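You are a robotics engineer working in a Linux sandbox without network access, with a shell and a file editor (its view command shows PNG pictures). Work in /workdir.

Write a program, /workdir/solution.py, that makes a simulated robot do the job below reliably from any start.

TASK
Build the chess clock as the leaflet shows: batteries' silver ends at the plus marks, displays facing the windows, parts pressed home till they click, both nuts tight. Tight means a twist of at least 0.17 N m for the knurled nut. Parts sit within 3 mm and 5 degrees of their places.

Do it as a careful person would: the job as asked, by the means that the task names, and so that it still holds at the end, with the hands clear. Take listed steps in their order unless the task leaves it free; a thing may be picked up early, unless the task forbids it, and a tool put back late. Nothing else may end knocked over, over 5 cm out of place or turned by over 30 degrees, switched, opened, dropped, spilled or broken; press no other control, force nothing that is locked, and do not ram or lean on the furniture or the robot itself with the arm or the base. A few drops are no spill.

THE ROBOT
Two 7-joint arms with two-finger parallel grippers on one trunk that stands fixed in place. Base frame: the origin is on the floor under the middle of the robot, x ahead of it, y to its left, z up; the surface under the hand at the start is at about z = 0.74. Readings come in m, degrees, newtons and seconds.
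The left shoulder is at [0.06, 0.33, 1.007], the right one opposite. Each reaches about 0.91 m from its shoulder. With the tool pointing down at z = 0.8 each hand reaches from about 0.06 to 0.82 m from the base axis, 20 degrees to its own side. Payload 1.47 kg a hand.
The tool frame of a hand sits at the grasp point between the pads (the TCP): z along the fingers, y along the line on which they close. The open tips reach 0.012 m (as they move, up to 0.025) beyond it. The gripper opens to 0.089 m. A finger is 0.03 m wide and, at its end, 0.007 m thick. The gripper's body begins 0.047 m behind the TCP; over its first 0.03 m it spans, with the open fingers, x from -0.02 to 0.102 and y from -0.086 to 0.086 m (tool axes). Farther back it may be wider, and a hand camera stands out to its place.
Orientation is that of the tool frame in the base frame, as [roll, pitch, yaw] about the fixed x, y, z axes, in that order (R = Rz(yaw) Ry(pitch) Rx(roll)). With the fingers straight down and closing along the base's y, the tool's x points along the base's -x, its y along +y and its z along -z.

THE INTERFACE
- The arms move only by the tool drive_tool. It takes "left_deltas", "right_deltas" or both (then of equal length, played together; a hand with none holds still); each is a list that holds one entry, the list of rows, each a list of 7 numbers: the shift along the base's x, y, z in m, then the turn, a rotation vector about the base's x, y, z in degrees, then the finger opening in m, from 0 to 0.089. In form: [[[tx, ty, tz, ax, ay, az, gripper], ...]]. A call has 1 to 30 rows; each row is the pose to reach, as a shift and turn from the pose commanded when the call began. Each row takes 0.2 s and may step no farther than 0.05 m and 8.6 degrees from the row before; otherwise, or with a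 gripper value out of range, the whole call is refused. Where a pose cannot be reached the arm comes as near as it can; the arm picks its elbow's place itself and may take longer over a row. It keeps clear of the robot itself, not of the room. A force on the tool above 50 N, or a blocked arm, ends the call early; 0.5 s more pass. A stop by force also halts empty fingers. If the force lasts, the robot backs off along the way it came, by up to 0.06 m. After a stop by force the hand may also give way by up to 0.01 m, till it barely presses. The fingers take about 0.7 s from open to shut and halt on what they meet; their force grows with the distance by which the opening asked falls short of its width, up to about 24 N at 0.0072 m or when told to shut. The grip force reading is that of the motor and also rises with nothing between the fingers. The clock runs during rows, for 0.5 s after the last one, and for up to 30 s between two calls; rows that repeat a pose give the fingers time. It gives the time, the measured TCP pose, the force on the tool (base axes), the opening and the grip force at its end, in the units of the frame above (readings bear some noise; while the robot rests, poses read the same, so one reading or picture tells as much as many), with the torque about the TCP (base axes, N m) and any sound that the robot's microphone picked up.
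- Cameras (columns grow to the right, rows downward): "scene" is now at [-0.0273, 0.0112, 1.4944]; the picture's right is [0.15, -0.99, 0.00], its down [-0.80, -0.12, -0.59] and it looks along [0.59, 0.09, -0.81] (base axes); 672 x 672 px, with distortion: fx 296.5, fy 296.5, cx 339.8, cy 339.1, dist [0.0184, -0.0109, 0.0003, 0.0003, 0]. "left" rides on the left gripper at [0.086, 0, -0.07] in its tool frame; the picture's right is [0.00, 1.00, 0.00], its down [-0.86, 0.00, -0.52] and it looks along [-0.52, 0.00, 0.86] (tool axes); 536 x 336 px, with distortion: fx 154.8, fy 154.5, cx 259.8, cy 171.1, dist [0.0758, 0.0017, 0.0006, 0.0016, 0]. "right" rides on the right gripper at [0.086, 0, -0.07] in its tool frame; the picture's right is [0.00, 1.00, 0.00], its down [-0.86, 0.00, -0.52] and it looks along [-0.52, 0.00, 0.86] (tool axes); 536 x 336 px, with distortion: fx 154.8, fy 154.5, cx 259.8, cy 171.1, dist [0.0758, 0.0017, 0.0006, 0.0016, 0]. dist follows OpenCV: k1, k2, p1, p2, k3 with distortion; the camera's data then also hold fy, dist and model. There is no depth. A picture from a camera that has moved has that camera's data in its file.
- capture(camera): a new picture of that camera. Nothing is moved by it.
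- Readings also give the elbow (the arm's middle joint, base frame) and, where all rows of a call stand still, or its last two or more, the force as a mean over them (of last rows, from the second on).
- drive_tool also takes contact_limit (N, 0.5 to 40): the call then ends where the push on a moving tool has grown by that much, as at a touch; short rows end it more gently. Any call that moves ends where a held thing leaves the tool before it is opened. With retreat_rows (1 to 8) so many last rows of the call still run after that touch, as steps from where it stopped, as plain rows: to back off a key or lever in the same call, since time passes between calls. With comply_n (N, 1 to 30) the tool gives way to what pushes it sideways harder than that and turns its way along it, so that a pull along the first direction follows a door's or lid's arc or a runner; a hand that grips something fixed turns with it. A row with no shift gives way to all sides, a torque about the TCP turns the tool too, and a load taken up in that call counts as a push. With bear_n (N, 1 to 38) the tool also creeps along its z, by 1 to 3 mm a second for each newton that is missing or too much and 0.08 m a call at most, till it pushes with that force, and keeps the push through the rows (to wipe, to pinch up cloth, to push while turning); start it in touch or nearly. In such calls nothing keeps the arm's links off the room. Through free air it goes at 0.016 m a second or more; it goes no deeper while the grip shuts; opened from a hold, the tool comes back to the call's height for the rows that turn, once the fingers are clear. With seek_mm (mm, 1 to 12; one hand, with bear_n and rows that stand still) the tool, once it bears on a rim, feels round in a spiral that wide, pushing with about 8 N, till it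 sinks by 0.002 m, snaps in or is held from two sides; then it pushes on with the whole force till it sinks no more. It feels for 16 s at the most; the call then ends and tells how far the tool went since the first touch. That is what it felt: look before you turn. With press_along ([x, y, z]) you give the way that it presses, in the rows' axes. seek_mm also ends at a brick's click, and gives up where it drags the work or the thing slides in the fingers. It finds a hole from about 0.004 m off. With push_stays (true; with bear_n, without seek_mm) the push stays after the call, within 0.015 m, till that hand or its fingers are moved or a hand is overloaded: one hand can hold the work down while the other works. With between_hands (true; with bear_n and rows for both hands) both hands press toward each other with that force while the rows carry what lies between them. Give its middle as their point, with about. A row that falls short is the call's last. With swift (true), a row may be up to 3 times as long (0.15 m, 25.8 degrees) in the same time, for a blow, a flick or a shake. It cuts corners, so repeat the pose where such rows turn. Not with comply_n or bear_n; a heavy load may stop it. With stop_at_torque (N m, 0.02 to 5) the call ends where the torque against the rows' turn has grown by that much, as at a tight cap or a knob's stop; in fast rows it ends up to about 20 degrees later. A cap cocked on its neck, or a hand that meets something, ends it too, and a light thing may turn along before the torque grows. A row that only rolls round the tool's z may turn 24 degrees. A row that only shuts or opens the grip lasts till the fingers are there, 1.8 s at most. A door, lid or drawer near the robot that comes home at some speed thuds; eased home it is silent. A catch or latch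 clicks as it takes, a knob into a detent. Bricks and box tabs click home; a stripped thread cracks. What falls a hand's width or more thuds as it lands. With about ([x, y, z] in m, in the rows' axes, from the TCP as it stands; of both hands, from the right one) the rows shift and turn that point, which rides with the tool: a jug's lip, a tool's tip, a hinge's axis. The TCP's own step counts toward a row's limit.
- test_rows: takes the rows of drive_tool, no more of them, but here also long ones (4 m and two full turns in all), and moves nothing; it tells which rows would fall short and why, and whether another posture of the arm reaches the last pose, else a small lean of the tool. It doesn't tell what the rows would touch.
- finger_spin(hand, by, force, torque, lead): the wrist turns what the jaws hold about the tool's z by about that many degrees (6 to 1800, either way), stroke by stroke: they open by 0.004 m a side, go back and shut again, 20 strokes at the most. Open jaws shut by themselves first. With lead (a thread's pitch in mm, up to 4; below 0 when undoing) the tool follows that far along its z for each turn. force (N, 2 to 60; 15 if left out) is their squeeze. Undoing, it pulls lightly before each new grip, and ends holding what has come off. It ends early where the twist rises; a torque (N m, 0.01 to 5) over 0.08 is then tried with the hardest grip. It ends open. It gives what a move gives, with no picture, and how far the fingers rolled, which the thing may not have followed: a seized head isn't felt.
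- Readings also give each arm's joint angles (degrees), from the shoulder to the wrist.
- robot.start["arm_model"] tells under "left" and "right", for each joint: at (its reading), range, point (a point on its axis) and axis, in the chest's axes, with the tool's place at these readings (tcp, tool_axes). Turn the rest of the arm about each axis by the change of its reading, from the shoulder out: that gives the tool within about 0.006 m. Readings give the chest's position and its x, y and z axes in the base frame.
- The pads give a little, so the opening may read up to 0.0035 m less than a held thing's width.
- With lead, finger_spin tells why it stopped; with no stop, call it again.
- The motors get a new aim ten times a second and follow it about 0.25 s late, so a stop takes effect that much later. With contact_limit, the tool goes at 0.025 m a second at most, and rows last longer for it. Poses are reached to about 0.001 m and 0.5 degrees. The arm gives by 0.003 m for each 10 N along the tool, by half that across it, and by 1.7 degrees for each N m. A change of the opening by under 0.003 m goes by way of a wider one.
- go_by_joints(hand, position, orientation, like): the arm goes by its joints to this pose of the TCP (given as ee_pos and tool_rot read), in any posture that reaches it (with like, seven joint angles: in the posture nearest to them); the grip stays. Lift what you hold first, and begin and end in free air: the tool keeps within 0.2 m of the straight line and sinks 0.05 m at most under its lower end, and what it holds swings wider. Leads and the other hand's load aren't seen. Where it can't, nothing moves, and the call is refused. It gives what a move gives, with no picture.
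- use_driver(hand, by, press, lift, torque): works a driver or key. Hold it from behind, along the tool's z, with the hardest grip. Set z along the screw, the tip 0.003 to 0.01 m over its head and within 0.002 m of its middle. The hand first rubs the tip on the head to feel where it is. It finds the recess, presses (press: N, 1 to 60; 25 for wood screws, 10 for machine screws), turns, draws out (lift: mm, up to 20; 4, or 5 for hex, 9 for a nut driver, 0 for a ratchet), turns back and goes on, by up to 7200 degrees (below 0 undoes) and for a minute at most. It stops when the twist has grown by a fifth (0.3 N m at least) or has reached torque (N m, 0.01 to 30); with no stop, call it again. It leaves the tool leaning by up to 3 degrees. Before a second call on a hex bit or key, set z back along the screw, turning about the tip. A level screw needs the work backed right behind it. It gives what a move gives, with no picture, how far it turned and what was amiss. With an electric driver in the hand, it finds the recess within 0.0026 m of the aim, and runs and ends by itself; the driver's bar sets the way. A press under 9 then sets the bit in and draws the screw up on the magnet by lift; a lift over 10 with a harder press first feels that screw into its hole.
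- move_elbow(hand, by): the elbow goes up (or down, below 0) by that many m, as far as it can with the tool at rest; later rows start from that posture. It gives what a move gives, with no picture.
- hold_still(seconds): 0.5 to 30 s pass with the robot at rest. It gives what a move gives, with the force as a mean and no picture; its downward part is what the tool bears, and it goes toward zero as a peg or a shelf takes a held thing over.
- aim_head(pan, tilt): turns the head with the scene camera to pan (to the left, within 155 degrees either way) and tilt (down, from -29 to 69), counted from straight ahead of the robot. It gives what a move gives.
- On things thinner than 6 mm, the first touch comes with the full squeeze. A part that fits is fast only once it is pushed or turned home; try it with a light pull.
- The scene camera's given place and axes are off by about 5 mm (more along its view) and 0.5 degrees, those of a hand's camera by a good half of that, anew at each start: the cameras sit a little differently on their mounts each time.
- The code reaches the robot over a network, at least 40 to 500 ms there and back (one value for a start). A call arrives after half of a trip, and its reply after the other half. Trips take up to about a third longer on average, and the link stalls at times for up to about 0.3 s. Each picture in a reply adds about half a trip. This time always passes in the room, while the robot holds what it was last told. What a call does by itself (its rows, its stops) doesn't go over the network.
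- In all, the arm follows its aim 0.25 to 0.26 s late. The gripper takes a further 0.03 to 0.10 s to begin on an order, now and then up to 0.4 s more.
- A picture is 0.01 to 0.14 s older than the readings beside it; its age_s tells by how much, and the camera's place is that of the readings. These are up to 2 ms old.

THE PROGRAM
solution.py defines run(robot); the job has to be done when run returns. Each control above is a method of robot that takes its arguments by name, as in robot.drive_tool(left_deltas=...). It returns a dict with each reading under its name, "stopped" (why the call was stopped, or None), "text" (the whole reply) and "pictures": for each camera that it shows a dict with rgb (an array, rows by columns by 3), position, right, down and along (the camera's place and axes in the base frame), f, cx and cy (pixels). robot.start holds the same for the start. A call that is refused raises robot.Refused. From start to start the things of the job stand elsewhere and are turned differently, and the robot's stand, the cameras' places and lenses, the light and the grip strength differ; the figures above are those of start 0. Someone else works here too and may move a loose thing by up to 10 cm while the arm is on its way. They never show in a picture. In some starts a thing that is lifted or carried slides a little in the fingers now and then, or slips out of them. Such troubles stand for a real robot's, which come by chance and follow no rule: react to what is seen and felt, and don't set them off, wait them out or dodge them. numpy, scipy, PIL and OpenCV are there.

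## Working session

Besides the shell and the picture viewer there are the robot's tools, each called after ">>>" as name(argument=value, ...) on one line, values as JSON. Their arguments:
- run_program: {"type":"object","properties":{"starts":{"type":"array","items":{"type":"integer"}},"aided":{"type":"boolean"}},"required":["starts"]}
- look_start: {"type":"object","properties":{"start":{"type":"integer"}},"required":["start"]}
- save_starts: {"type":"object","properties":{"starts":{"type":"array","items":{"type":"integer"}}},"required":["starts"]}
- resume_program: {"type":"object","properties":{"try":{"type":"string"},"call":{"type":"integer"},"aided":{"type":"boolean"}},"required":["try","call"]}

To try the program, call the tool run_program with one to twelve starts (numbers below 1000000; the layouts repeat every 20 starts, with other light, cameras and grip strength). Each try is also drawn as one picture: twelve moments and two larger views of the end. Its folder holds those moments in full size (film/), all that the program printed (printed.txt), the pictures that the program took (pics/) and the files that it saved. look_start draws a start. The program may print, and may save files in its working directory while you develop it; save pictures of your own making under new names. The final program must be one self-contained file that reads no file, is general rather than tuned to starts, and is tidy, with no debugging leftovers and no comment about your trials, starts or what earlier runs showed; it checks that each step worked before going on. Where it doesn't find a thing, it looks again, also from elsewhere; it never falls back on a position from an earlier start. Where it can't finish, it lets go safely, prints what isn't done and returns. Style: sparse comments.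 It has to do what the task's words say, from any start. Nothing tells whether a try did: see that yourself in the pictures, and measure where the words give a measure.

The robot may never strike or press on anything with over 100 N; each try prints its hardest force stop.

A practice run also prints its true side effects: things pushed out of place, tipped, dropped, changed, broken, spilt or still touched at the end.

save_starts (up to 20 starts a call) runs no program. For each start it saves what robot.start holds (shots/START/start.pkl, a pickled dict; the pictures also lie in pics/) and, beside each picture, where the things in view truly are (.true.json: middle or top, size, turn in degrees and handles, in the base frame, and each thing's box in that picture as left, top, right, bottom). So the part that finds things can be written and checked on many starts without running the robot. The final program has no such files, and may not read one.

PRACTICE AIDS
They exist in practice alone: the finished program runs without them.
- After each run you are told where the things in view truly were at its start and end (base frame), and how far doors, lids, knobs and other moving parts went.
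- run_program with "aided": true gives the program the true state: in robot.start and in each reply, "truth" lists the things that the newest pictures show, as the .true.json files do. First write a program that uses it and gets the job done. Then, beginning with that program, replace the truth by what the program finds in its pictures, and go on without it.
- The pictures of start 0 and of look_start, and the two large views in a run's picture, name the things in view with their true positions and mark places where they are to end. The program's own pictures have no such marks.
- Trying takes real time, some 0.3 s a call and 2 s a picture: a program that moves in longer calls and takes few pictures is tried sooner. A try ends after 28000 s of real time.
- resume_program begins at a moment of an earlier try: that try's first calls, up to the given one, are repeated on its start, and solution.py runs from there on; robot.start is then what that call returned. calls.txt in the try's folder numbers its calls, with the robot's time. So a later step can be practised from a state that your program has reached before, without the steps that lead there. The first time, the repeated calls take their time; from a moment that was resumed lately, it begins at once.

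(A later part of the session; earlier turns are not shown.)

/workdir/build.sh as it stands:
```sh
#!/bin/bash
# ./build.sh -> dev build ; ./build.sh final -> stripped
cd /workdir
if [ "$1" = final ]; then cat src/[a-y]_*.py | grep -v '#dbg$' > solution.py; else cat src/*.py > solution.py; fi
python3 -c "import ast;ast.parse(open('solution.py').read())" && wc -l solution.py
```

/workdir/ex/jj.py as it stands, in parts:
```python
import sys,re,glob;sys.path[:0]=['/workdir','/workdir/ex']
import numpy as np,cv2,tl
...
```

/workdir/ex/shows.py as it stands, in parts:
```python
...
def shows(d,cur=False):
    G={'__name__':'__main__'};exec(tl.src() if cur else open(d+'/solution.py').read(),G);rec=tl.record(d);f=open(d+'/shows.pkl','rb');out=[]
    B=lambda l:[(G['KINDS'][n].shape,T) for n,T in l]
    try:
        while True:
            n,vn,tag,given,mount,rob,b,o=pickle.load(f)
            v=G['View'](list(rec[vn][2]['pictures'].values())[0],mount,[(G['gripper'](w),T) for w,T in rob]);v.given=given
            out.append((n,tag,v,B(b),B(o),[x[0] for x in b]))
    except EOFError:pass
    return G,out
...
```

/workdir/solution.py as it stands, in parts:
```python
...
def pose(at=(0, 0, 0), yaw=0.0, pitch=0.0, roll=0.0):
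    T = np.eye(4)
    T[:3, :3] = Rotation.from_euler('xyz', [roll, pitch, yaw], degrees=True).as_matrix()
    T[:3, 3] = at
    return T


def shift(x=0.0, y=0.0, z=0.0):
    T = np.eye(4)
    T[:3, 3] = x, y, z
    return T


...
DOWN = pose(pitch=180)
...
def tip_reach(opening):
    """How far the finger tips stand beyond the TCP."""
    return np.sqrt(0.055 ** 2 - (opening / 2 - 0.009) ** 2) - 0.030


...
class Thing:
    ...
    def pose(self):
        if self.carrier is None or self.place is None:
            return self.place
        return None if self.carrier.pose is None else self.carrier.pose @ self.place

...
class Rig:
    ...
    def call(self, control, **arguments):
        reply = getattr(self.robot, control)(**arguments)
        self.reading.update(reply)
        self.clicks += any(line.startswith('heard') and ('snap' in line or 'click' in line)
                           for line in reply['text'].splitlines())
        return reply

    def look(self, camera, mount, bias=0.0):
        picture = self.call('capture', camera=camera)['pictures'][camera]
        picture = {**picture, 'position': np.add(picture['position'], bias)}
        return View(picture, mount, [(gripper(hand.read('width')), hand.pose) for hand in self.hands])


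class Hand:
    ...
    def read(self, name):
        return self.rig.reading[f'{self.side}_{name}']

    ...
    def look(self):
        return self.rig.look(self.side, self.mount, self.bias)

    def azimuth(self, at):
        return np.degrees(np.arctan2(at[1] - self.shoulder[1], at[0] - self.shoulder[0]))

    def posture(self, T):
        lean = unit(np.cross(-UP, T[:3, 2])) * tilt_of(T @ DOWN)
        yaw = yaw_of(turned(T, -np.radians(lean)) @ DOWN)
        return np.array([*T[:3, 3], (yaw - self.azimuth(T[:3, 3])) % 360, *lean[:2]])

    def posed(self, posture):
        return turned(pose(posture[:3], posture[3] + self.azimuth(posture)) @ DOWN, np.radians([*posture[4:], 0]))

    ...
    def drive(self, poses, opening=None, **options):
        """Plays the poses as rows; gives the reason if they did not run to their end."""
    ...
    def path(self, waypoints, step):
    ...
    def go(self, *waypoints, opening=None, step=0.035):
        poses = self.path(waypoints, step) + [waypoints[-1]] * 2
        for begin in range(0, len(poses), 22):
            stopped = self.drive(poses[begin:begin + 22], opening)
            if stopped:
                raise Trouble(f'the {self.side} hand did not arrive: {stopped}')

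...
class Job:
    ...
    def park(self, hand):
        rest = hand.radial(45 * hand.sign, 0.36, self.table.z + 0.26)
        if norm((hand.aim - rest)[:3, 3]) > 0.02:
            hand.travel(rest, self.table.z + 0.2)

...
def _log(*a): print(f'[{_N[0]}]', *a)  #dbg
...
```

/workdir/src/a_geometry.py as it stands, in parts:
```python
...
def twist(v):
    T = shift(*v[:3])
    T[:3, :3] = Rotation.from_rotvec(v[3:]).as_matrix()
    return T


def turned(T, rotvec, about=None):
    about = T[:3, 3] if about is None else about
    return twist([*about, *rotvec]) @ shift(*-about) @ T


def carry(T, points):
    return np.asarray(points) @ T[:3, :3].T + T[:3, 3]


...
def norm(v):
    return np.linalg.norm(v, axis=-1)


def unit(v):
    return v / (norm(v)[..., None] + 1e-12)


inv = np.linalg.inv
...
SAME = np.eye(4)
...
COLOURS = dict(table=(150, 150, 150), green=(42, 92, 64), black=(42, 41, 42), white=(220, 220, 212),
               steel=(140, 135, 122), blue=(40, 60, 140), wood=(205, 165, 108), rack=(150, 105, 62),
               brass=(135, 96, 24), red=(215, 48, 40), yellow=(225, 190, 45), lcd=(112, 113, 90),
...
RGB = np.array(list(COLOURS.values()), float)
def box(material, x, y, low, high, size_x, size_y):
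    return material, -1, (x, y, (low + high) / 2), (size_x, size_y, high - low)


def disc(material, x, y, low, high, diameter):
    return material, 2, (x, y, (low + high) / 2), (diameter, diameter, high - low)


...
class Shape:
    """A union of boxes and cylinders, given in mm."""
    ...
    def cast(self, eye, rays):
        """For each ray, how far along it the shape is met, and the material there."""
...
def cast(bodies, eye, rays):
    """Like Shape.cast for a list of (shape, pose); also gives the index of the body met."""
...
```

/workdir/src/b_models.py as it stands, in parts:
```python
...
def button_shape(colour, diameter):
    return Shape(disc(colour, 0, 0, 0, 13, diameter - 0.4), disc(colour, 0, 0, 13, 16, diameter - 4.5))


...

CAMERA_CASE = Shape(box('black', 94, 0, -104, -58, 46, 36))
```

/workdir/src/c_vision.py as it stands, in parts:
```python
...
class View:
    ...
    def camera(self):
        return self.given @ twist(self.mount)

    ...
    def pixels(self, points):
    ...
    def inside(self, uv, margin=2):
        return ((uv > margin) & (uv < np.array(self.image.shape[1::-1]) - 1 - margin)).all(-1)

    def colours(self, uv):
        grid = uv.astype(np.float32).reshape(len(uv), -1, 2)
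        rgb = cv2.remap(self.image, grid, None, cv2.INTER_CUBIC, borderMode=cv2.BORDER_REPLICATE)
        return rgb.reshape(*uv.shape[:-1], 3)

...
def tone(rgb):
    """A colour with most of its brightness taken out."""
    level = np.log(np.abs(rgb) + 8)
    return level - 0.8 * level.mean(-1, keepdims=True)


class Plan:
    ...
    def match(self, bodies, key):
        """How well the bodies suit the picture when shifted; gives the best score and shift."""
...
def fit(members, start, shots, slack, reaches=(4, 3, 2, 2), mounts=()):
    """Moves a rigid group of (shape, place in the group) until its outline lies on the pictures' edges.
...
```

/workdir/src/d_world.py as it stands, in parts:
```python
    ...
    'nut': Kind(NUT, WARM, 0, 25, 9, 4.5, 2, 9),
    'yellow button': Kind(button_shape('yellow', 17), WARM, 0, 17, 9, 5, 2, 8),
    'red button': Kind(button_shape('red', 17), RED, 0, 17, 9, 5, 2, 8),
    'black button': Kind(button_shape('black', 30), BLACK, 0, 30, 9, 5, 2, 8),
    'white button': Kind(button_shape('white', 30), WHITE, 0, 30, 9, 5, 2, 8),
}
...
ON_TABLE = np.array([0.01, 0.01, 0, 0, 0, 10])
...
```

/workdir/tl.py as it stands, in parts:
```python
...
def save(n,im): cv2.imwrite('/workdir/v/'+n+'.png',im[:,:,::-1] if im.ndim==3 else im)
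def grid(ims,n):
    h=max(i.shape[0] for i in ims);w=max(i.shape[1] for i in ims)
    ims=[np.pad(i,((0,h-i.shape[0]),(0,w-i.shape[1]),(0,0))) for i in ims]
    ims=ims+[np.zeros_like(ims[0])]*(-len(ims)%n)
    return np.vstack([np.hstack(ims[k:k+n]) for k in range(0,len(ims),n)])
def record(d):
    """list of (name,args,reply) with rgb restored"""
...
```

View /workdir/v/a.png

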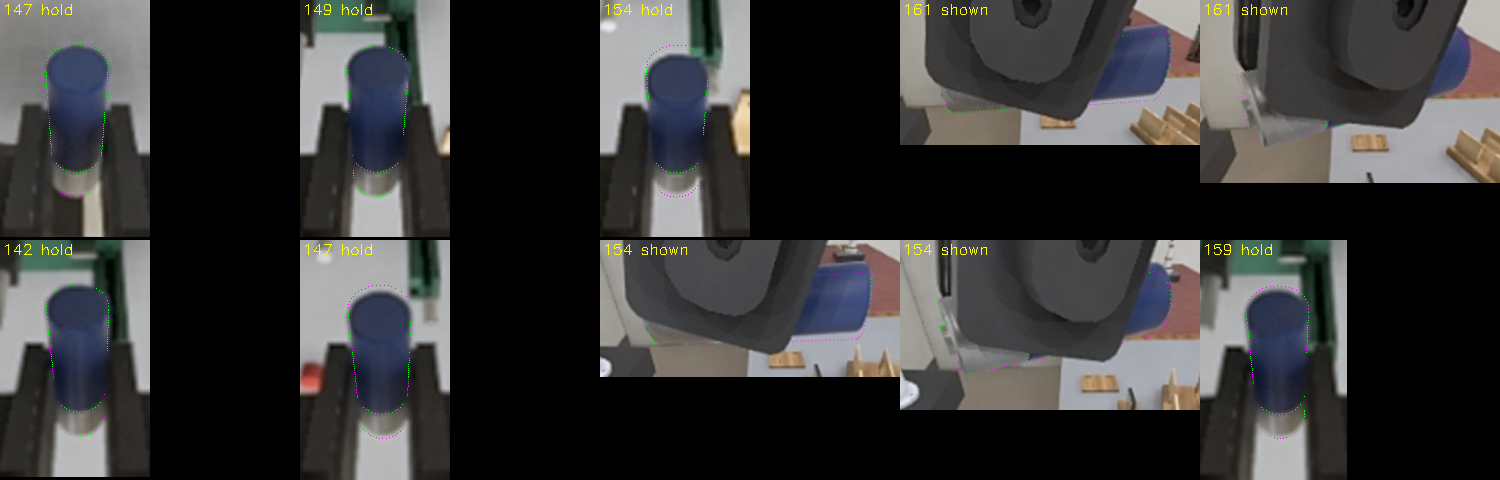

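```bash
cd /workdir && cat > ex/seeks.py <<'E'
import re,glob,sys,numpy as np,collections
np.set_printoptions(precision=1,suppress=True,linewidth=200)
S=collections.defaultdict(list)
for d in sorted(glob.glob(sys.argv[1])):
    for l in open(d+'/log.txt'):
        m=re.match(r"\[(\d+)\] PLAN ([a-z ]+) .*'(left|right)'.*'(.*)'",l)
        if m:cur=m[2];held=m[4].split()[0];hand=m[3];k=0;H=[];E=[]
        m=re.match(r'\[(\d+)\] hold .*? \[(.*?)\] .*true-est \[(.*)\]',l)
        if m:H.append(np.array(m[2].split(),float));E.append(np.array(m[3].split(),float))
        m=re.match(r'\[(\d+)\] seek (.*)',l)
        if m and not k:
            k=1;v=np.array(m[2].split(),float)[:3];S[cur.split()[-1]].append([*v,*E[-1],*sum(H)])
            if cur=='battery':print(d[-10:],hand[0],held,'seek',v,'true-est',E[-1],'moved',sum(H),'snap' in prev)
        prev=l
for k,v in S.items():print(k,len(v),np.mean(v,0),np.std(v,0))
E
python3 ex/seeks.py 'keep/01[34]/*'
```

```text
013_start0 l -8.93 seek [ 0.1  0.5 -0. ] true-est [ 0.  -0.   0.2] moved [-0.3  0.2  0.1] True
013_start0 l -8.93 seek [-0.1 -0.2  0.3] true-est [0.2 0.3 0.3] moved [-0.5 -0.1 -0.9] True
13_start15 l 8.93 seek [-0.   0.1  0.1] true-est [-0.4 -0.   0.1] moved [-0.3  0.6 -0.6] True
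13_start15 l -8.93 seek [-0.8 -0.2 -0.1] true-est [ 0.9  0.1 -0.7] moved [-0.4  0.   0.4] True
14_start13 l 8.93 seek [-0.2  0.1 -0.4] true-est [0.5 0.5 0.2] moved [-0.3 -0.2 -0.1] True
14_start13 l -8.93 seek [-0.1 -0.1  0.2] true-est [0.3 0.2 0.8] moved [-0.4  0.1 -0.5] True
14_start19 r -10.07 seek [ 0.3  0.4 -0.2] true-est [-0.1  0.1 -0.2] moved [-0.2  0.4  0. ] True
14_start19 l 8.93 seek [-0.   0.5 -0.2] true-est [ 0.5 -0.9  0.3] moved [-0.6  0.6  0.3] True
014_start2 l -8.93 seek [ 0.7  0.7 -0.5] true-est [ 1.2 -0.4 -1.2] moved [-0.2  0.   1. ] True
014_start2 l 8.93 seek [1.5 0.7 2.3] true-est [ 1.3  0.6 -1.9] moved [-0.2 -0.2  1.3] False
014_start3 l -8.93 seek [ 0.6  0.  -0.3] true-est [-0.4 -0.2 -0.2] moved [-0.4  0.2 -0.2] True
014_start3 l -8.93 seek [-0.3  0.2 -0.1] true-est [ 0.3  0.4 -0.5] moved [-0.5 -0.3 -0.6] True
014_start8 l 8.93 seek [-0.5  0.3  0.2] true-est [0.3 0.1 0.1] moved [-0.2 -0.3 -0.1] True
014_start8 l -8.93 seek [-0.1  0.7  0.3] true-est [-0.1  0.4  0.1] moved [0.  0.2 1. ] True
014_start9 l 8.93 seek [-0.   0.1  0.5] true-est [ 0.7 -0.3  0.7] moved [-0.2  0.1 -0.6] True
014_start9 l 8.93 seek [1.4 0.7 2. ] true-est [ 1.2 -0.8 -1.3] moved [-0.3  0.3  0.8] False
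buzzer 9 [-0.3  0.2  1.4 -0.4 -0.1  0.8 -0.3  0.2 -0.6] [0.5 0.5 0.8 0.8 0.3 0.8 0.1 0.9 0.9]
timer 9 [-0.1  0.2 -0.   0.1  0.2  0.  -0.2  0.3 -0.3] [0.8 0.3 0.6 1.  0.4 1.  0.1 0.5 1.2]
battery 16 [ 0.2  0.3  0.3  0.4  0.  -0.2 -0.3  0.1  0.1] [0.6 0.3 0.8 0.5 0.4 0.7 0.1 0.3 0.6]
display 15 [-0.2 -0.3 -0.   0.6 -0.2 -0.3 -0.2  0.1  0.4] [0.3 0.4 2.  0.4 0.4 2.1 0.1 0.3 0.2]
nut 5 [ 1.2  0.5  3.3  0.6  0.  -0.8 -0.7 -0.2  0.8] [0.6 0.9 1.4 0.4 0.5 0.7 0.2 0.7 0.3]
button 14 [ 0.3 -0.   0.1 -9.7  6.6  6.6 -0.5  0.2  0.7] [ 0.7  0.5  0.7 16.  25.6 11.6  0.4  0.5  0.9]
```

```bash
cd /workdir
./build.sh && cat >> solution.py <<'E'
def _b(self):
    L, R = self.hands
    def st(t): _log(t, round(self.rig.reading['t'],1), L.read('ee_pos'), L.read('joint angles'), R.read('ee_pos'), R.read('joint angles'))
    for h in self.hands: self.park(h)
    st('park')
    L.go(L.posed(np.array([.6,.1,.95,60,0,0])), L.posed(np.array([.6,.1,.95,300,0,0])), L.posed(np.array([.5,.3,.95,300,0,0])), L.posed(np.array([.6,.1,.95,60,0,0]))); st('wound')
    self.rig.call('move_elbow', hand='left', by=0.2); st('elbow')
    self.park(L); st('park')
    for h in self.hands:
        p = h.posture(h.aim)
        self.rig.call('go_by_joints', hand=h.side, position=h.read('ee_pos'), orientation=h.read('tool_rot'), like=[-h.sign*h.azimuth(p), 0, 0, 100, 0, 75, h.sign*(p[3]-180)]); h.aim = h.pose; st('joints')
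    c = np.array([.45, 0, 1.0]); t = tip_reach(.017)
    for leans, rolls in (((90, 90), (0, 0)), ((90, 0), (0, 0))):
        goals = [pose(c, -90*h.sign, -le) @ pose(yaw=180+ro) @ DOWN @ shift(z=-t) for h, le, ro in zip(self.hands, leans, rolls)]
        if leans[1] == 0: goals[0] = shift(0, -.005, -.015) @ goals[0]; goals[1] = goals[1] @ pose(yaw=180)
        _log('post', [h.posture(g).round(2) for h, g in zip(self.hands, goals)])
        try:
            for h, g in zip(self.hands, goals): h.go(g @ shift(z=-.07), opening=.017)
            L.go(goals[0]); st('giver')
            for gap in (.04, .02, .012, .006, .002):
                R.drive(R.path([goals[1] @ shift(z=-gap)], .005) + [goals[1] @ shift(z=-gap)], contact_limit=5); st(gap)
            R.look(); L.look()
            for h, g in zip(self.hands, goals): h.go(g @ shift(z=-.07))
        except Trouble as e: _log(e)
Job.build = _b
E
```

```text
1358 solution.py
```

>>> run_program(starts=[0], aided=true)

```text
start 0: the program ran to its end; ended at 102 s after 41 calls; force stops 0; side effects: none; picture: runs/015_start0/film.png
truly, at the start (base frame, m): window panel middle [0.575, 0.405, 0.769], turned -106.0 degrees; long panel middle [0.623, 0.391, 0.769], turned -106.0 degrees; short panel middle [0.541, 0.469, 0.769], turned -106.0 degrees; short panel middle [0.512, 0.369, 0.769], turned -106.0 degrees; top panel middle [0.553, -0.177, 0.749], turned -131.0 degrees; timer module middle [0.602, -0.32, 0.747], turned -145.0 degrees; buzzer middle [0.41, 0.296, 0.748], turned -109.0 degrees; battery middle [0.399, 0.242, 0.747], turned -91.0 degrees; display module middle [0.332, 0.336, 0.762], turned -96.0 degrees; battery middle [0.414, 0.557, 0.747], turned 112.0 degrees;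 display module middle [0.323, 0.251, 0.762], turned -96.0 degrees; knurled nut middle [0.38, -0.126, 0.746], turned -55.0 degrees; knurled nut middle [0.391, -0.344, 0.746], turned 54.0 degrees; large button middle [0.401, 0.083, 0.748], turned 116.0 degrees; large button middle [0.652, 0.122, 0.748], turned -139.0 degrees; small button middle [0.398, 0.014, 0.748], turned 22.0 degrees
truly, at the end (base frame, m): window panel middle [0.575, 0.405, 0.769], turned -106.0 degrees; long panel middle [0.623, 0.391, 0.769], turned -106.0 degrees; short panel middle [0.512, 0.369, 0.769], turned -106.0 degrees; top panel middle [0.553, -0.177, 0.749], turned -131.0 degrees; timer module middle [0.602, -0.32, 0.747], turned -145.0 degrees; buzzer middle [0.41, 0.296, 0.748], turned -109.0 degrees; battery middle [0.399, 0.242, 0.747], turned -91.0 degrees; display module middle [0.332, 0.336, 0.762], turned -96.0 degrees; battery middle [0.414, 0.557, 0.747], turned 112.0 degrees; display module middle [0.323, 0.251, 0.762], turned -96.0 degrees; knurled nut middle [0.38, -0.126, 0.746], turned -55.0 degrees; knurled nut middle [0.391, -0.344, 0.746], turned 54.0 degrees; large button middle [0.401, 0.083, 0.748], turned 116.0 degrees; large button middle [0.652, 0.122, 0.748], turned -139.0 degrees; small button middle [0.398, 0.014, 0.748], turned 22.0 degrees; small button middle [0.391, -0.284, 0.748], turned 124.0 degrees
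   [37] drive_ r {'contact_limit': 5} F[0.4, -0.2, 0.2] w0.017 
[37] 0.002 97.7 [0.4509, 0.0199, 0.9859] [6.6, 9.1, 3.8, 136.8, 98.4, 84.0, -146.5] [0.4495, 0.0009, 1.0268] [8.6, 7.5, 34.0, 99.5, -4.5, 74.3, 133.7]
```

```bash
cd /workdir && cut -c1-330 runs/015_start0/log.txt
```

```text
[4] park 15.6 [0.3145, 0.5852, 0.9997] [-17.4, -24.5, -23.9, 133.1, -10.2, 70.1, 9.3] [0.3148, -0.5833, 0.9982] [-41.9, -22.7, -2.6, 134.1, -1.0, 68.4, 1.1]
[9] wound 41.5 [0.6007, 0.1001, 0.9499] [42.8, 25.4, -24.6, 88.4, 10.9, 68.6, -126.8] [0.3148, -0.5833, 0.9985] [-41.9, -22.7, -2.6, 134.1, -1.0, 68.4, 1.1]
   [10] move_e l {'hand': 'left', 'by': 0.2} F[0.7, 0.6, 0.5] w0.0887 left hand out of reach, approached as far as the arm can: row 1
[10] elbow 42.4 [0.6007, 0.1001, 0.95] [42.8, 25.4, -24.7, 88.4, 10.9, 68.6, -126.8] [0.3148, -0.5833, 0.9984] [-41.9, -22.7, -2.6, 134.1, -1.0, 68.4, 1.1]
[12] park 50.6 [0.3153, 0.5837, 1.0005] [-1.3, -29.2, -36.6, 133.1, -18.0, 71.7, 16.6] [0.3149, -0.5833, 0.9985] [-41.8, -22.7, -2.6, 134.1, -1.0, 68.4, 1.1]
   [13] go_by_ l {'hand': 'left', 'position': [0.3153, 0.5837, 1.0005], 'orientation': [-179.9, -0.3, 45.0], 'like': [np.float64(-45.00000000000001), 0, 0, 100, 0, 75, np.float64(0.0)]} F[0.2, -0.6, -0.7] w0.0887 
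[13] joints 52.4 [0.3151, 0.5833, 1.0003] [-43.3, -22.8, -1.2, 133.8, -0.6, 68.8, 0.7] [0.3148, -0.5834, 0.9985] [-41.9, -22.8, -2.6, 134.1, -1.0, 68.4, 1.1]
   [14] go_by_ r {'hand': 'right', 'position': [0.3148, -0.5834, 0.9985], 'orientation': [-180.0, -0.2, -45.0], 'like': [np.float64(-45.00000000000001), 0, 0, 100, 0, 75, np.float64(-0.0)]} F[-0.2, 0.3, -0.8] w0.0886 
[14] joints 53.3 [0.3151, 0.5835, 1.0004] [-43.2, -22.8, -1.3, 133.8, -0.7, 68.8, 0.8] [0.3149, -0.5833, 0.9985] [-44.9, -22.7, 0.0, 134.1, 0.0, 68.4, 0.1]
[14] post [array([  0.45,   0.02,   1.  , 128.03, -90.  ,  -0.  ]), array([  0.45,  -0.02,   1.  , 231.97,  90.  ,  -0.  ])]
[19] giver 67.8 [0.4509, 0.0233, 1.0005] [6.6, 6.8, 3.3, 137.0, 97.9, 84.2, -144.4] [0.4509, -0.0955, 0.9998] [-1.1, 5.7, -0.9, 138.3, 88.6, 91.0, -143.9]
   [20] drive_ r {'contact_limit': 5} F[0.2, 0.3, 0.0] w0.017 
[20] 0.04 70.0 [0.4508, 0.0235, 1.0004] [6.5, 6.8, 3.3, 137.1, 97.9, 84.2, -144.4] [0.4502, -0.0643, 1.0008] [1.6, 5.6, 1.7, 138.3, 92.6, 87.8, -143.9]
   [21] drive_ r {'contact_limit': 5} F[0.1, -0.3, -0.3] w0.017 
[21] 0.02 71.9 [0.4508, 0.0235, 1.0004] [6.5, 6.8, 3.3, 137.1, 97.9, 84.2, -144.4] [0.4492, -0.0458, 1.0006] [3.1, 5.7, 3.2, 138.2, 95.0, 85.8, -143.9]
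   [22] drive_ r {'contact_limit': 5} F[-0.1, -0.6, 0.2] w0.017 
[22] 0.012 73.2 [0.4508, 0.0236, 1.0004] [6.5, 6.8, 3.3, 137.1, 97.9, 84.2, -144.4] [0.4489, -0.0373, 0.9998] [3.9, 5.9, 3.9, 138.0, 96.1, 85.0, -144.1]
   [23] drive_ r {'contact_limit': 5} F[-1.4, -0.1, -0.1] w0.017 
[23] 0.006 74.5 [0.4508, 0.0236, 1.0004] [6.5, 6.8, 3.3, 137.1, 97.9, 84.2, -144.4] [0.4499, -0.031, 1.0012] [4.4, 6.0, 4.4, 137.6, 96.9, 84.3, -143.9]
   [24] drive_ r {'contact_limit': 5} F[0.2, -1.1, 0.8] w0.017 
[24] 0.002 75.6 [0.4509, 0.0242, 1.0001] [6.5, 6.8, 3.2, 137.1, 97.8, 84.2, -144.4] [0.4492, -0.0263, 1.0012] [4.8, 6.0, 4.8, 137.6, 97.5, 83.7, -144.0]
[28] post [array([  0.45,   0.02,   0.98, 128.48, -90.  ,  -0.  ]), array([ 0.45,  0.  ,  1.02, 49.76, -0.  ,  0.  ])]
[32] giver 89.9 [0.4509, 0.0197, 0.9859] [6.6, 9.1, 3.8, 136.8, 98.5, 84.0, -146.5] [0.4492, -0.0009, 1.0947] [8.7, 7.9, 34.7, 88.0, -4.7, 85.5, 133.7]
   [33] drive_ r {'contact_limit': 5} F[0.1, 0.9, 0.2] w0.017 
[33] 0.04 92.2 [0.4509, 0.0199, 0.9859] [6.6, 9.1, 3.8, 136.8, 98.4, 84.0, -146.5] [0.4505, -0.0005, 1.0653] [8.5, 7.5, 34.4, 93.2, -4.5, 80.6, 133.5]
   [34] drive_ r {'contact_limit': 5} F[1.4, 0.0, -0.5] w0.017 
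[34] 0.02 94.1 [0.4509, 0.0199, 0.9859] [6.6, 9.1, 3.8, 136.8, 98.4, 84.0, -146.5] [0.4497, 0.0004, 1.0446] [8.6, 7.4, 34.2, 96.8, -4.4, 77.1, 133.6]
   [35] drive_ r {'contact_limit': 5} F[0.4, 0.6, 0.3] w0.017 
[35] 0.012 95.4 [0.4509, 0.0199, 0.9859] [6.6, 9.1, 3.8, 136.8, 98.4, 84.0, -146.5] [0.4495, 0.0016, 1.038] [8.7, 7.5, 34.2, 97.7, -4.5, 76.1, 133.8]
   [36] drive_ r {'contact_limit': 5} F[0.3, 0.3, -0.3] w0.017 
[36] 0.006 96.7 [0.4509, 0.0199, 0.9859] [6.6, 9.1, 3.8, 136.8, 98.4, 84.0, -146.5] [0.4493, 0.0006, 1.0313] [8.6, 7.4, 34.1, 98.9, -4.5, 75.0, 133.7]
   [37] drive_ r {'contact_limit': 5} F[0.4, -0.2, 0.2] w0.017 
[37] 0.002 97.7 [0.4509, 0.0199, 0.9859] [6.6, 9.1, 3.8, 136.8, 98.4, 84.0, -146.5] [0.4495, 0.0009, 1.0268] [8.6, 7.5, 34.0, 99.5, -4.5, 74.3, 133.7]
```

```bash
cd /workdir
cat > ex/fell.py <<'E'
import sys,re,ast,pickle;sys.path[:0]=['/workdir','/workdir/ex']
import numpy as np,tl,cv2
from shows import shows
def cases(ss=(1,5,16,13)):
  for s in ss:
    d=f'keep/014/014_start{s}';G,out=shows(d,True);rec=tl.record(d)
    F=[(int(m[1]),m[2],ast.literal_eval(m[3])) for m in (re.match(r'\[(\d+)\] FELL (.*?) (\{.*\}) from',l) for l in open(d+'/log.txt')) if m]
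    for n,name,t in F:
        v=[o for o in out if o[1]=='fell' and n<o[0]<n+13 and o[5][0]==name]
        if len(v)<2 or name=='yellow button':continue
        tr=[min([x for x in rec[o[0]][2]['truth'] if x['name']==t['name']] or [t],key=lambda x:np.linalg.norm(np.subtract(x['centre'],t['centre']))) for o in v]
        yield G,s,n,name,tr[-1],[o[2] for o in v],v[0][4],np.linalg.norm(np.subtract(tr[0]['centre'],tr[-1]['centre']))
if __name__=='__main__':
  ims=[]
  for G,s,n,name,t,vs,o,mv in cases():
    if t['tilt']>5 and 'panel' not in name or name in('white button','buzzer') and s==16:
        v=vs[1];c=np.array(t['centre']);uv=v.pixels(c);r=int(G['KINDS'][name].shape.radius/np.linalg.norm(c-v.eye)*155*1.3)+2
        im=cv2.getRectSubPix(v.image.astype(np.uint8),(2*r,2*r),tuple(uv));im=cv2.resize(im,(160,160),interpolation=cv2.INTER_CUBIC);im=(255*(im/255)**.7).astype(np.uint8)
        cv2.putText(im,f"{name[:6]} {t['tilt']} mv{mv*1e3:.0f}",(2,12),0,.45,(255,255,0));ims.append(im)
  tl.save('a',tl.grid(ims,7))
E
python3 ex/fell.py
```

```text
(no output)
```

View /workdir/v/a.png

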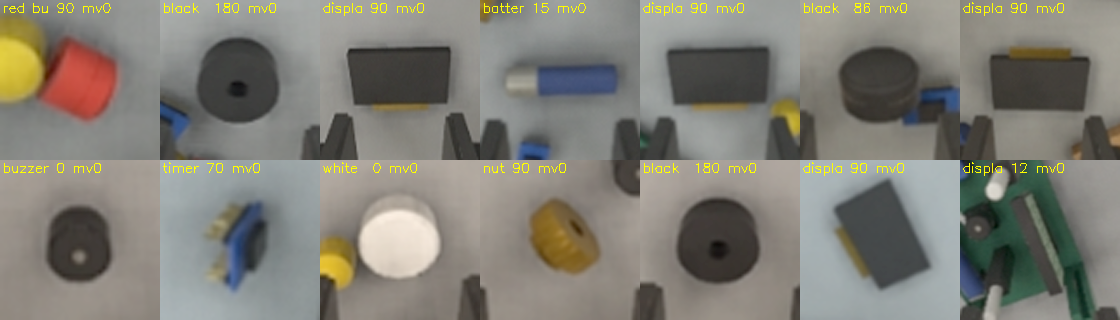

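```bash
cd /workdir && python3 - <<'E'
import re
def sub(f,a,b):
    s=open(f).read();assert a in s,(f,a);open(f,'w').write(s.replace(a,b))
sub('src/b_models.py',"""    return Shape(disc(colour, 0, 0, 0, 13, diameter - 0.4), disc(colour, 0, 0, 13, 16, diameter - 4.5))""",
"""    return Shape(disc(colour, 0, 0, 0, 13, diameter - 0.4), disc(colour, 0, 0, 13, 16, diameter - 4.5),
                 disc('hole', 0, 0, -0.01, 0, 6.8))""")
sub('src/b_models.py',"""CAMERA_CASE = Shape(box('black', 94, 0, -104, -58, 46, 36))


""","")
sub('src/a_geometry.py',"rack=(150, 105, 62)","rack=(175, 122, 72)")
open('src/c_vision.py','a').write('''
# ---------------------------------------------------------------- finding a part in any attitude

class Evidence:
    """How much better each material suits the picture around a spot than the known bodies do."""

    def __init__(self, view, centre, radius, cell, known):
        self.eye, self.area = view.eye, cell ** 2
        across = unit(np.cross(centre - self.eye, view.camera[:3, 1]))
        ticks = np.arange(-radius, radius, cell)
        points = centre + np.array(list(product(ticks, ticks))) @ [across, unit(np.cross(centre - self.eye, across))]
        seen = tone(view.colours(view.pixels(points)) / view.grey * RGB[0])
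        self.rays = points - self.eye
        self.depth, behind, body = cast([*known, *view.robot], self.eye, self.rays)
        misfit = norm(seen[:, None] - tone(RGB))
        self.gain = (misfit[np.arange(len(seen)), behind, None] - misfit) / (norm(tone(RGB[behind, None]) - tone(RGB)) + 0.05)
        self.gain[~view.inside(view.pixels(points))] = 0

    def support(self, shape, T):
        depth, material = shape.cast(carry(inv(T), self.eye), self.rays @ T[:3, :3])
        shown = depth < self.depth
        return self.gain[shown, material[shown]].sum() * self.area


def climb(score, shape, guesses, slack, keep=2):
    """Improves the best guesses by ever smaller random moves; slack as for fit."""
    random = np.random.default_rng(0)
    scale = np.array([*slack[:3], *np.radians(slack[3:])])
    pool = [(score(T), T) for T in guesses]
    for count, size in ((6 * keep, 1), (3 * keep, 0.5), (2 * keep, 0.3), (keep, 0.15)):
        pool = sorted(pool, key=first, reverse=True)[:count]
        for i, _ in product(range(len(pool)), range(30)):
            move, T = size * scale * random.normal(size=6) * (random.random(6) < 0.5), pool[i][1]
            T = shift(*move[:3]) @ turned(T, move[3:], carry(T, shape.middle))
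            pool[i] = max(pool[i], (score(T), T), key=first)
    return [T for _, T in pool]


''')
s=open('src/c_vision.py').read().replace('\n\n\n\n# ----','\n\n\n# ----');open('src/c_vision.py','w').write(s)
E
cat > ex/res0.py <<'E'
def resolve(z, thing, views, spot, known, dbg):
    shape, size = thing.shape, thing.shape.radius
    reach = 1.3 * size + 0.015
    evidence = [Evidence(view, spot, reach, size / 16, known) for view in views]
    area = np.prod(np.sort(shape.high - shape.low)[1:]) * len(views)
    def score(T):
        return sum(e.support(shape, T) for e in evidence) / area
    def centred(T, at):
        return shift(*at - carry(T, shape.middle)) @ T
    def grounded(T):
        return shift(z=z - carry(T, shape.points)[:, 2].min()) @ T
    step = 0.003 + size / 12
    attitudes = [twist([0, 0, 0, *v]) for v in Rotation.random(150, random_state=0).as_rotvec()]
    spot = carry(climb(score, shape, [centred(T, spot) for T in attitudes[:40]], np.array([2*step, 2*step, 2*step, 15, 15, 15]), 1)[0], shape.middle)
    shots = [(view, SAME, known) for view in views]
    options = []
    for T in climb(score, shape, [centred(T, spot) for T in attitudes], np.array([step/2, step/2, step/2, 15, 15, 15]), 3):
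        r = fit([(shape, SAME)], T, shots, np.array([.01,.01,.01,10,10,10]), (3, 2, 2))
        options.append((score(r.pose), r.support, r.pose, 'free'))
    rests = [(0, 0), (90, 0), (180, 0)] + [(-90, 0), (0, 90), (0, -90)] * (thing.kind.symmetry > 0)
    for pitch, roll in rests:
        guesses = [grounded(centred(pose(yaw=yaw, pitch=pitch, roll=roll), spot)) for yaw in range(0, 360, 20)]
        T = climb(score, shape, sorted(guesses, key=score)[-2:], np.array([step/2, step/2, 0, 0, 0, 12]), 1)[0]
        r = fit([(shape, SAME)], T, shots, ON_TABLE, (3, 2, 2))
        options.append((score(r.pose), r.support, r.pose, f'rest'))
    return options
E
cat > ex/t_res.py <<'E'
import sys,time;sys.path[:0]=['/workdir','/workdir/ex']
import numpy as np
from fell import cases
rng=np.random.default_rng(1)
for G,s,n,name,t,vs,o,mv in cases([int(a) for a in sys.argv[1:]]):
    exec(open('ex/res0.py').read(),G);th=G['Thing'](name);c=np.array(t['centre']);t0=time.time()
    op=G['resolve'](.74,th,vs,c+rng.normal(size=3)*.004,o,0)
    f=lambda x:f"{x[0]:.2f}+{x[1]:.2f} t{G['tilt_of'](x[2]):.0f} e{np.linalg.norm(G['carry'](x[2],th.shape.middle)-c)*1e3:.1f}"
    op.sort(key=lambda x:-x[0]-x[1]);R=[x for x in op if x[3]=='rest'];F=[x for x in op if x[3]=='free']
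    print(s,n,name[:8],t['tilt'],'| R',f(R[0]),'|',f(R[1]),'| F',f(F[0]),f'{time.time()-t0:.0f}s',flush=True)
E
export OMP_NUM_THREADS=1; (python3 ex/t_res.py 1 13 > /tmp/a 2>&1 & python3 ex/t_res.py 5 16 > /tmp/b 2>&1; wait); cat /tmp/a /tmp/b
```

```text
1 66 buzzer 0 | R 0.68+1.00 t0 e0.5 | 0.58+0.61 t90 e1.3 | F 0.68+0.98 t0 e0.4 21s
1 117 nut 0 | R 0.43+0.93 t0 e0.8 | 0.42+0.51 t180 e1.7 | F 0.47+0.83 t159 e4.9 20s
1 141 white bu 0 | R -0.08+0.16 t180 e42.3 | -0.20+0.21 t90 e30.0 | F -0.02+0.21 t89 e7.3 17s
1 170 display 0 | R -0.02+0.51 t180 e3.7 | -0.00+0.44 t90 e23.9 | F 0.00+0.78 t142 e52.7 16s
1 194 red butt 90 | R 0.56+0.65 t90 e0.6 | 0.53+0.49 t0 e0.6 | F 0.57+0.72 t88 e2.3 24s
1 230 black bu 180 | R 0.76+0.98 t180 e0.9 | 0.74+0.62 t0 e0.5 | F 0.76+1.00 t0 e2.9 19s
1 256 display 90 | R 0.66+0.98 t90 e0.8 | 0.40+0.64 t90 e0.8 | F 0.65+0.98 t90 e0.7 12s
1 295 window p 90 | R 0.51+0.72 t90 e0.5 | 0.51+0.72 t90 e0.5 | F 0.51+0.72 t90 e0.5 13s
13 183 display 12 | R 0.06+0.50 t90 e35.7 | 0.16+0.25 t90 e9.5 | F 0.27+0.84 t14 e0.7 21s
5 69 timer 0 | R 0.43+0.93 t0 e0.5 | -0.06+0.33 t90 e5.6 | F 0.43+0.92 t5 e0.8 27s
5 139 white bu 0 | R 0.19+0.89 t0 e0.5 | 0.12+0.46 t180 e0.3 | F 0.22+0.60 t46 e2.0 21s
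5 166 battery 15 | R 0.22+0.83 t90 e0.1 | 0.22+0.83 t0 e0.1 | F 0.22+0.84 t101 e0.5 19s
5 191 display 90 | R 0.61+0.93 t90 e0.9 | 0.35+0.43 t90 e0.9 | F 0.61+0.92 t90 e0.8 20s
5 214 red butt 0 | R 0.53+0.96 t0 e0.5 | 0.51+0.54 t90 e0.8 | F 0.53+0.96 t2 e0.5 22s
5 239 nut 0 | R 0.38+0.84 t0 e0.7 | 0.36+0.52 t180 e1.1 | F 0.42+0.72 t137 e4.6 16s
5 264 black bu 86 | R 0.54+0.65 t90 e2.4 | 0.52+0.33 t180 e9.0 | F 0.57+0.60 t21 e3.6 13s
5 288 display 90 | R 0.51+0.74 t90 e5.3 | 0.29+0.46 t90 e5.2 | F 0.58+0.92 t90 e0.9 17s
5 332 window p 1 | R 0.08+0.29 t0 e75.1 | 0.08+0.29 t180 e75.1 | F 0.07+0.52 t152 e83.3 8s
16 62 buzzer 0 | R 0.67+0.98 t0 e0.8 | 0.57+0.51 t90 e0.6 | F 0.67+1.00 t0 e1.1 21s
16 86 timer 70 | R -0.11+0.26 t90 e2.6 | -0.11+0.26 t90 e2.6 | F 0.07+0.89 t70 e0.9 23s
16 140 white bu 0 | R 0.24+0.86 t0 e0.9 | 0.17+0.43 t180 e1.1 | F 0.28+0.56 t44 e2.8 12s
16 186 red butt 0 | R -0.12+0.24 t90 e12.8 | 0.00+0.00 t0 e3.3 | F 0.00+0.00 t73 e6.5 13s
16 210 nut 90 | R 0.31+0.53 t90 e3.0 | 0.14+0.42 t180 e6.5 | F 0.33+0.95 t89 e0.2 12s
16 233 black bu 180 | R 0.75+0.98 t180 e0.8 | 0.71+0.58 t0 e0.5 | F 0.75+1.00 t1 e3.3 13s
16 257 display 90 | R 0.64+0.98 t90 e0.7 | 0.33+0.55 t90 e0.7 | F 0.64+0.96 t90 e0.7 14s
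16 279 short pa 0 | R -0.17+0.49 t90 e40.0 | -0.17+0.49 t90 e40.0 | F 0.03+0.26 t48 e51.0 5s
```

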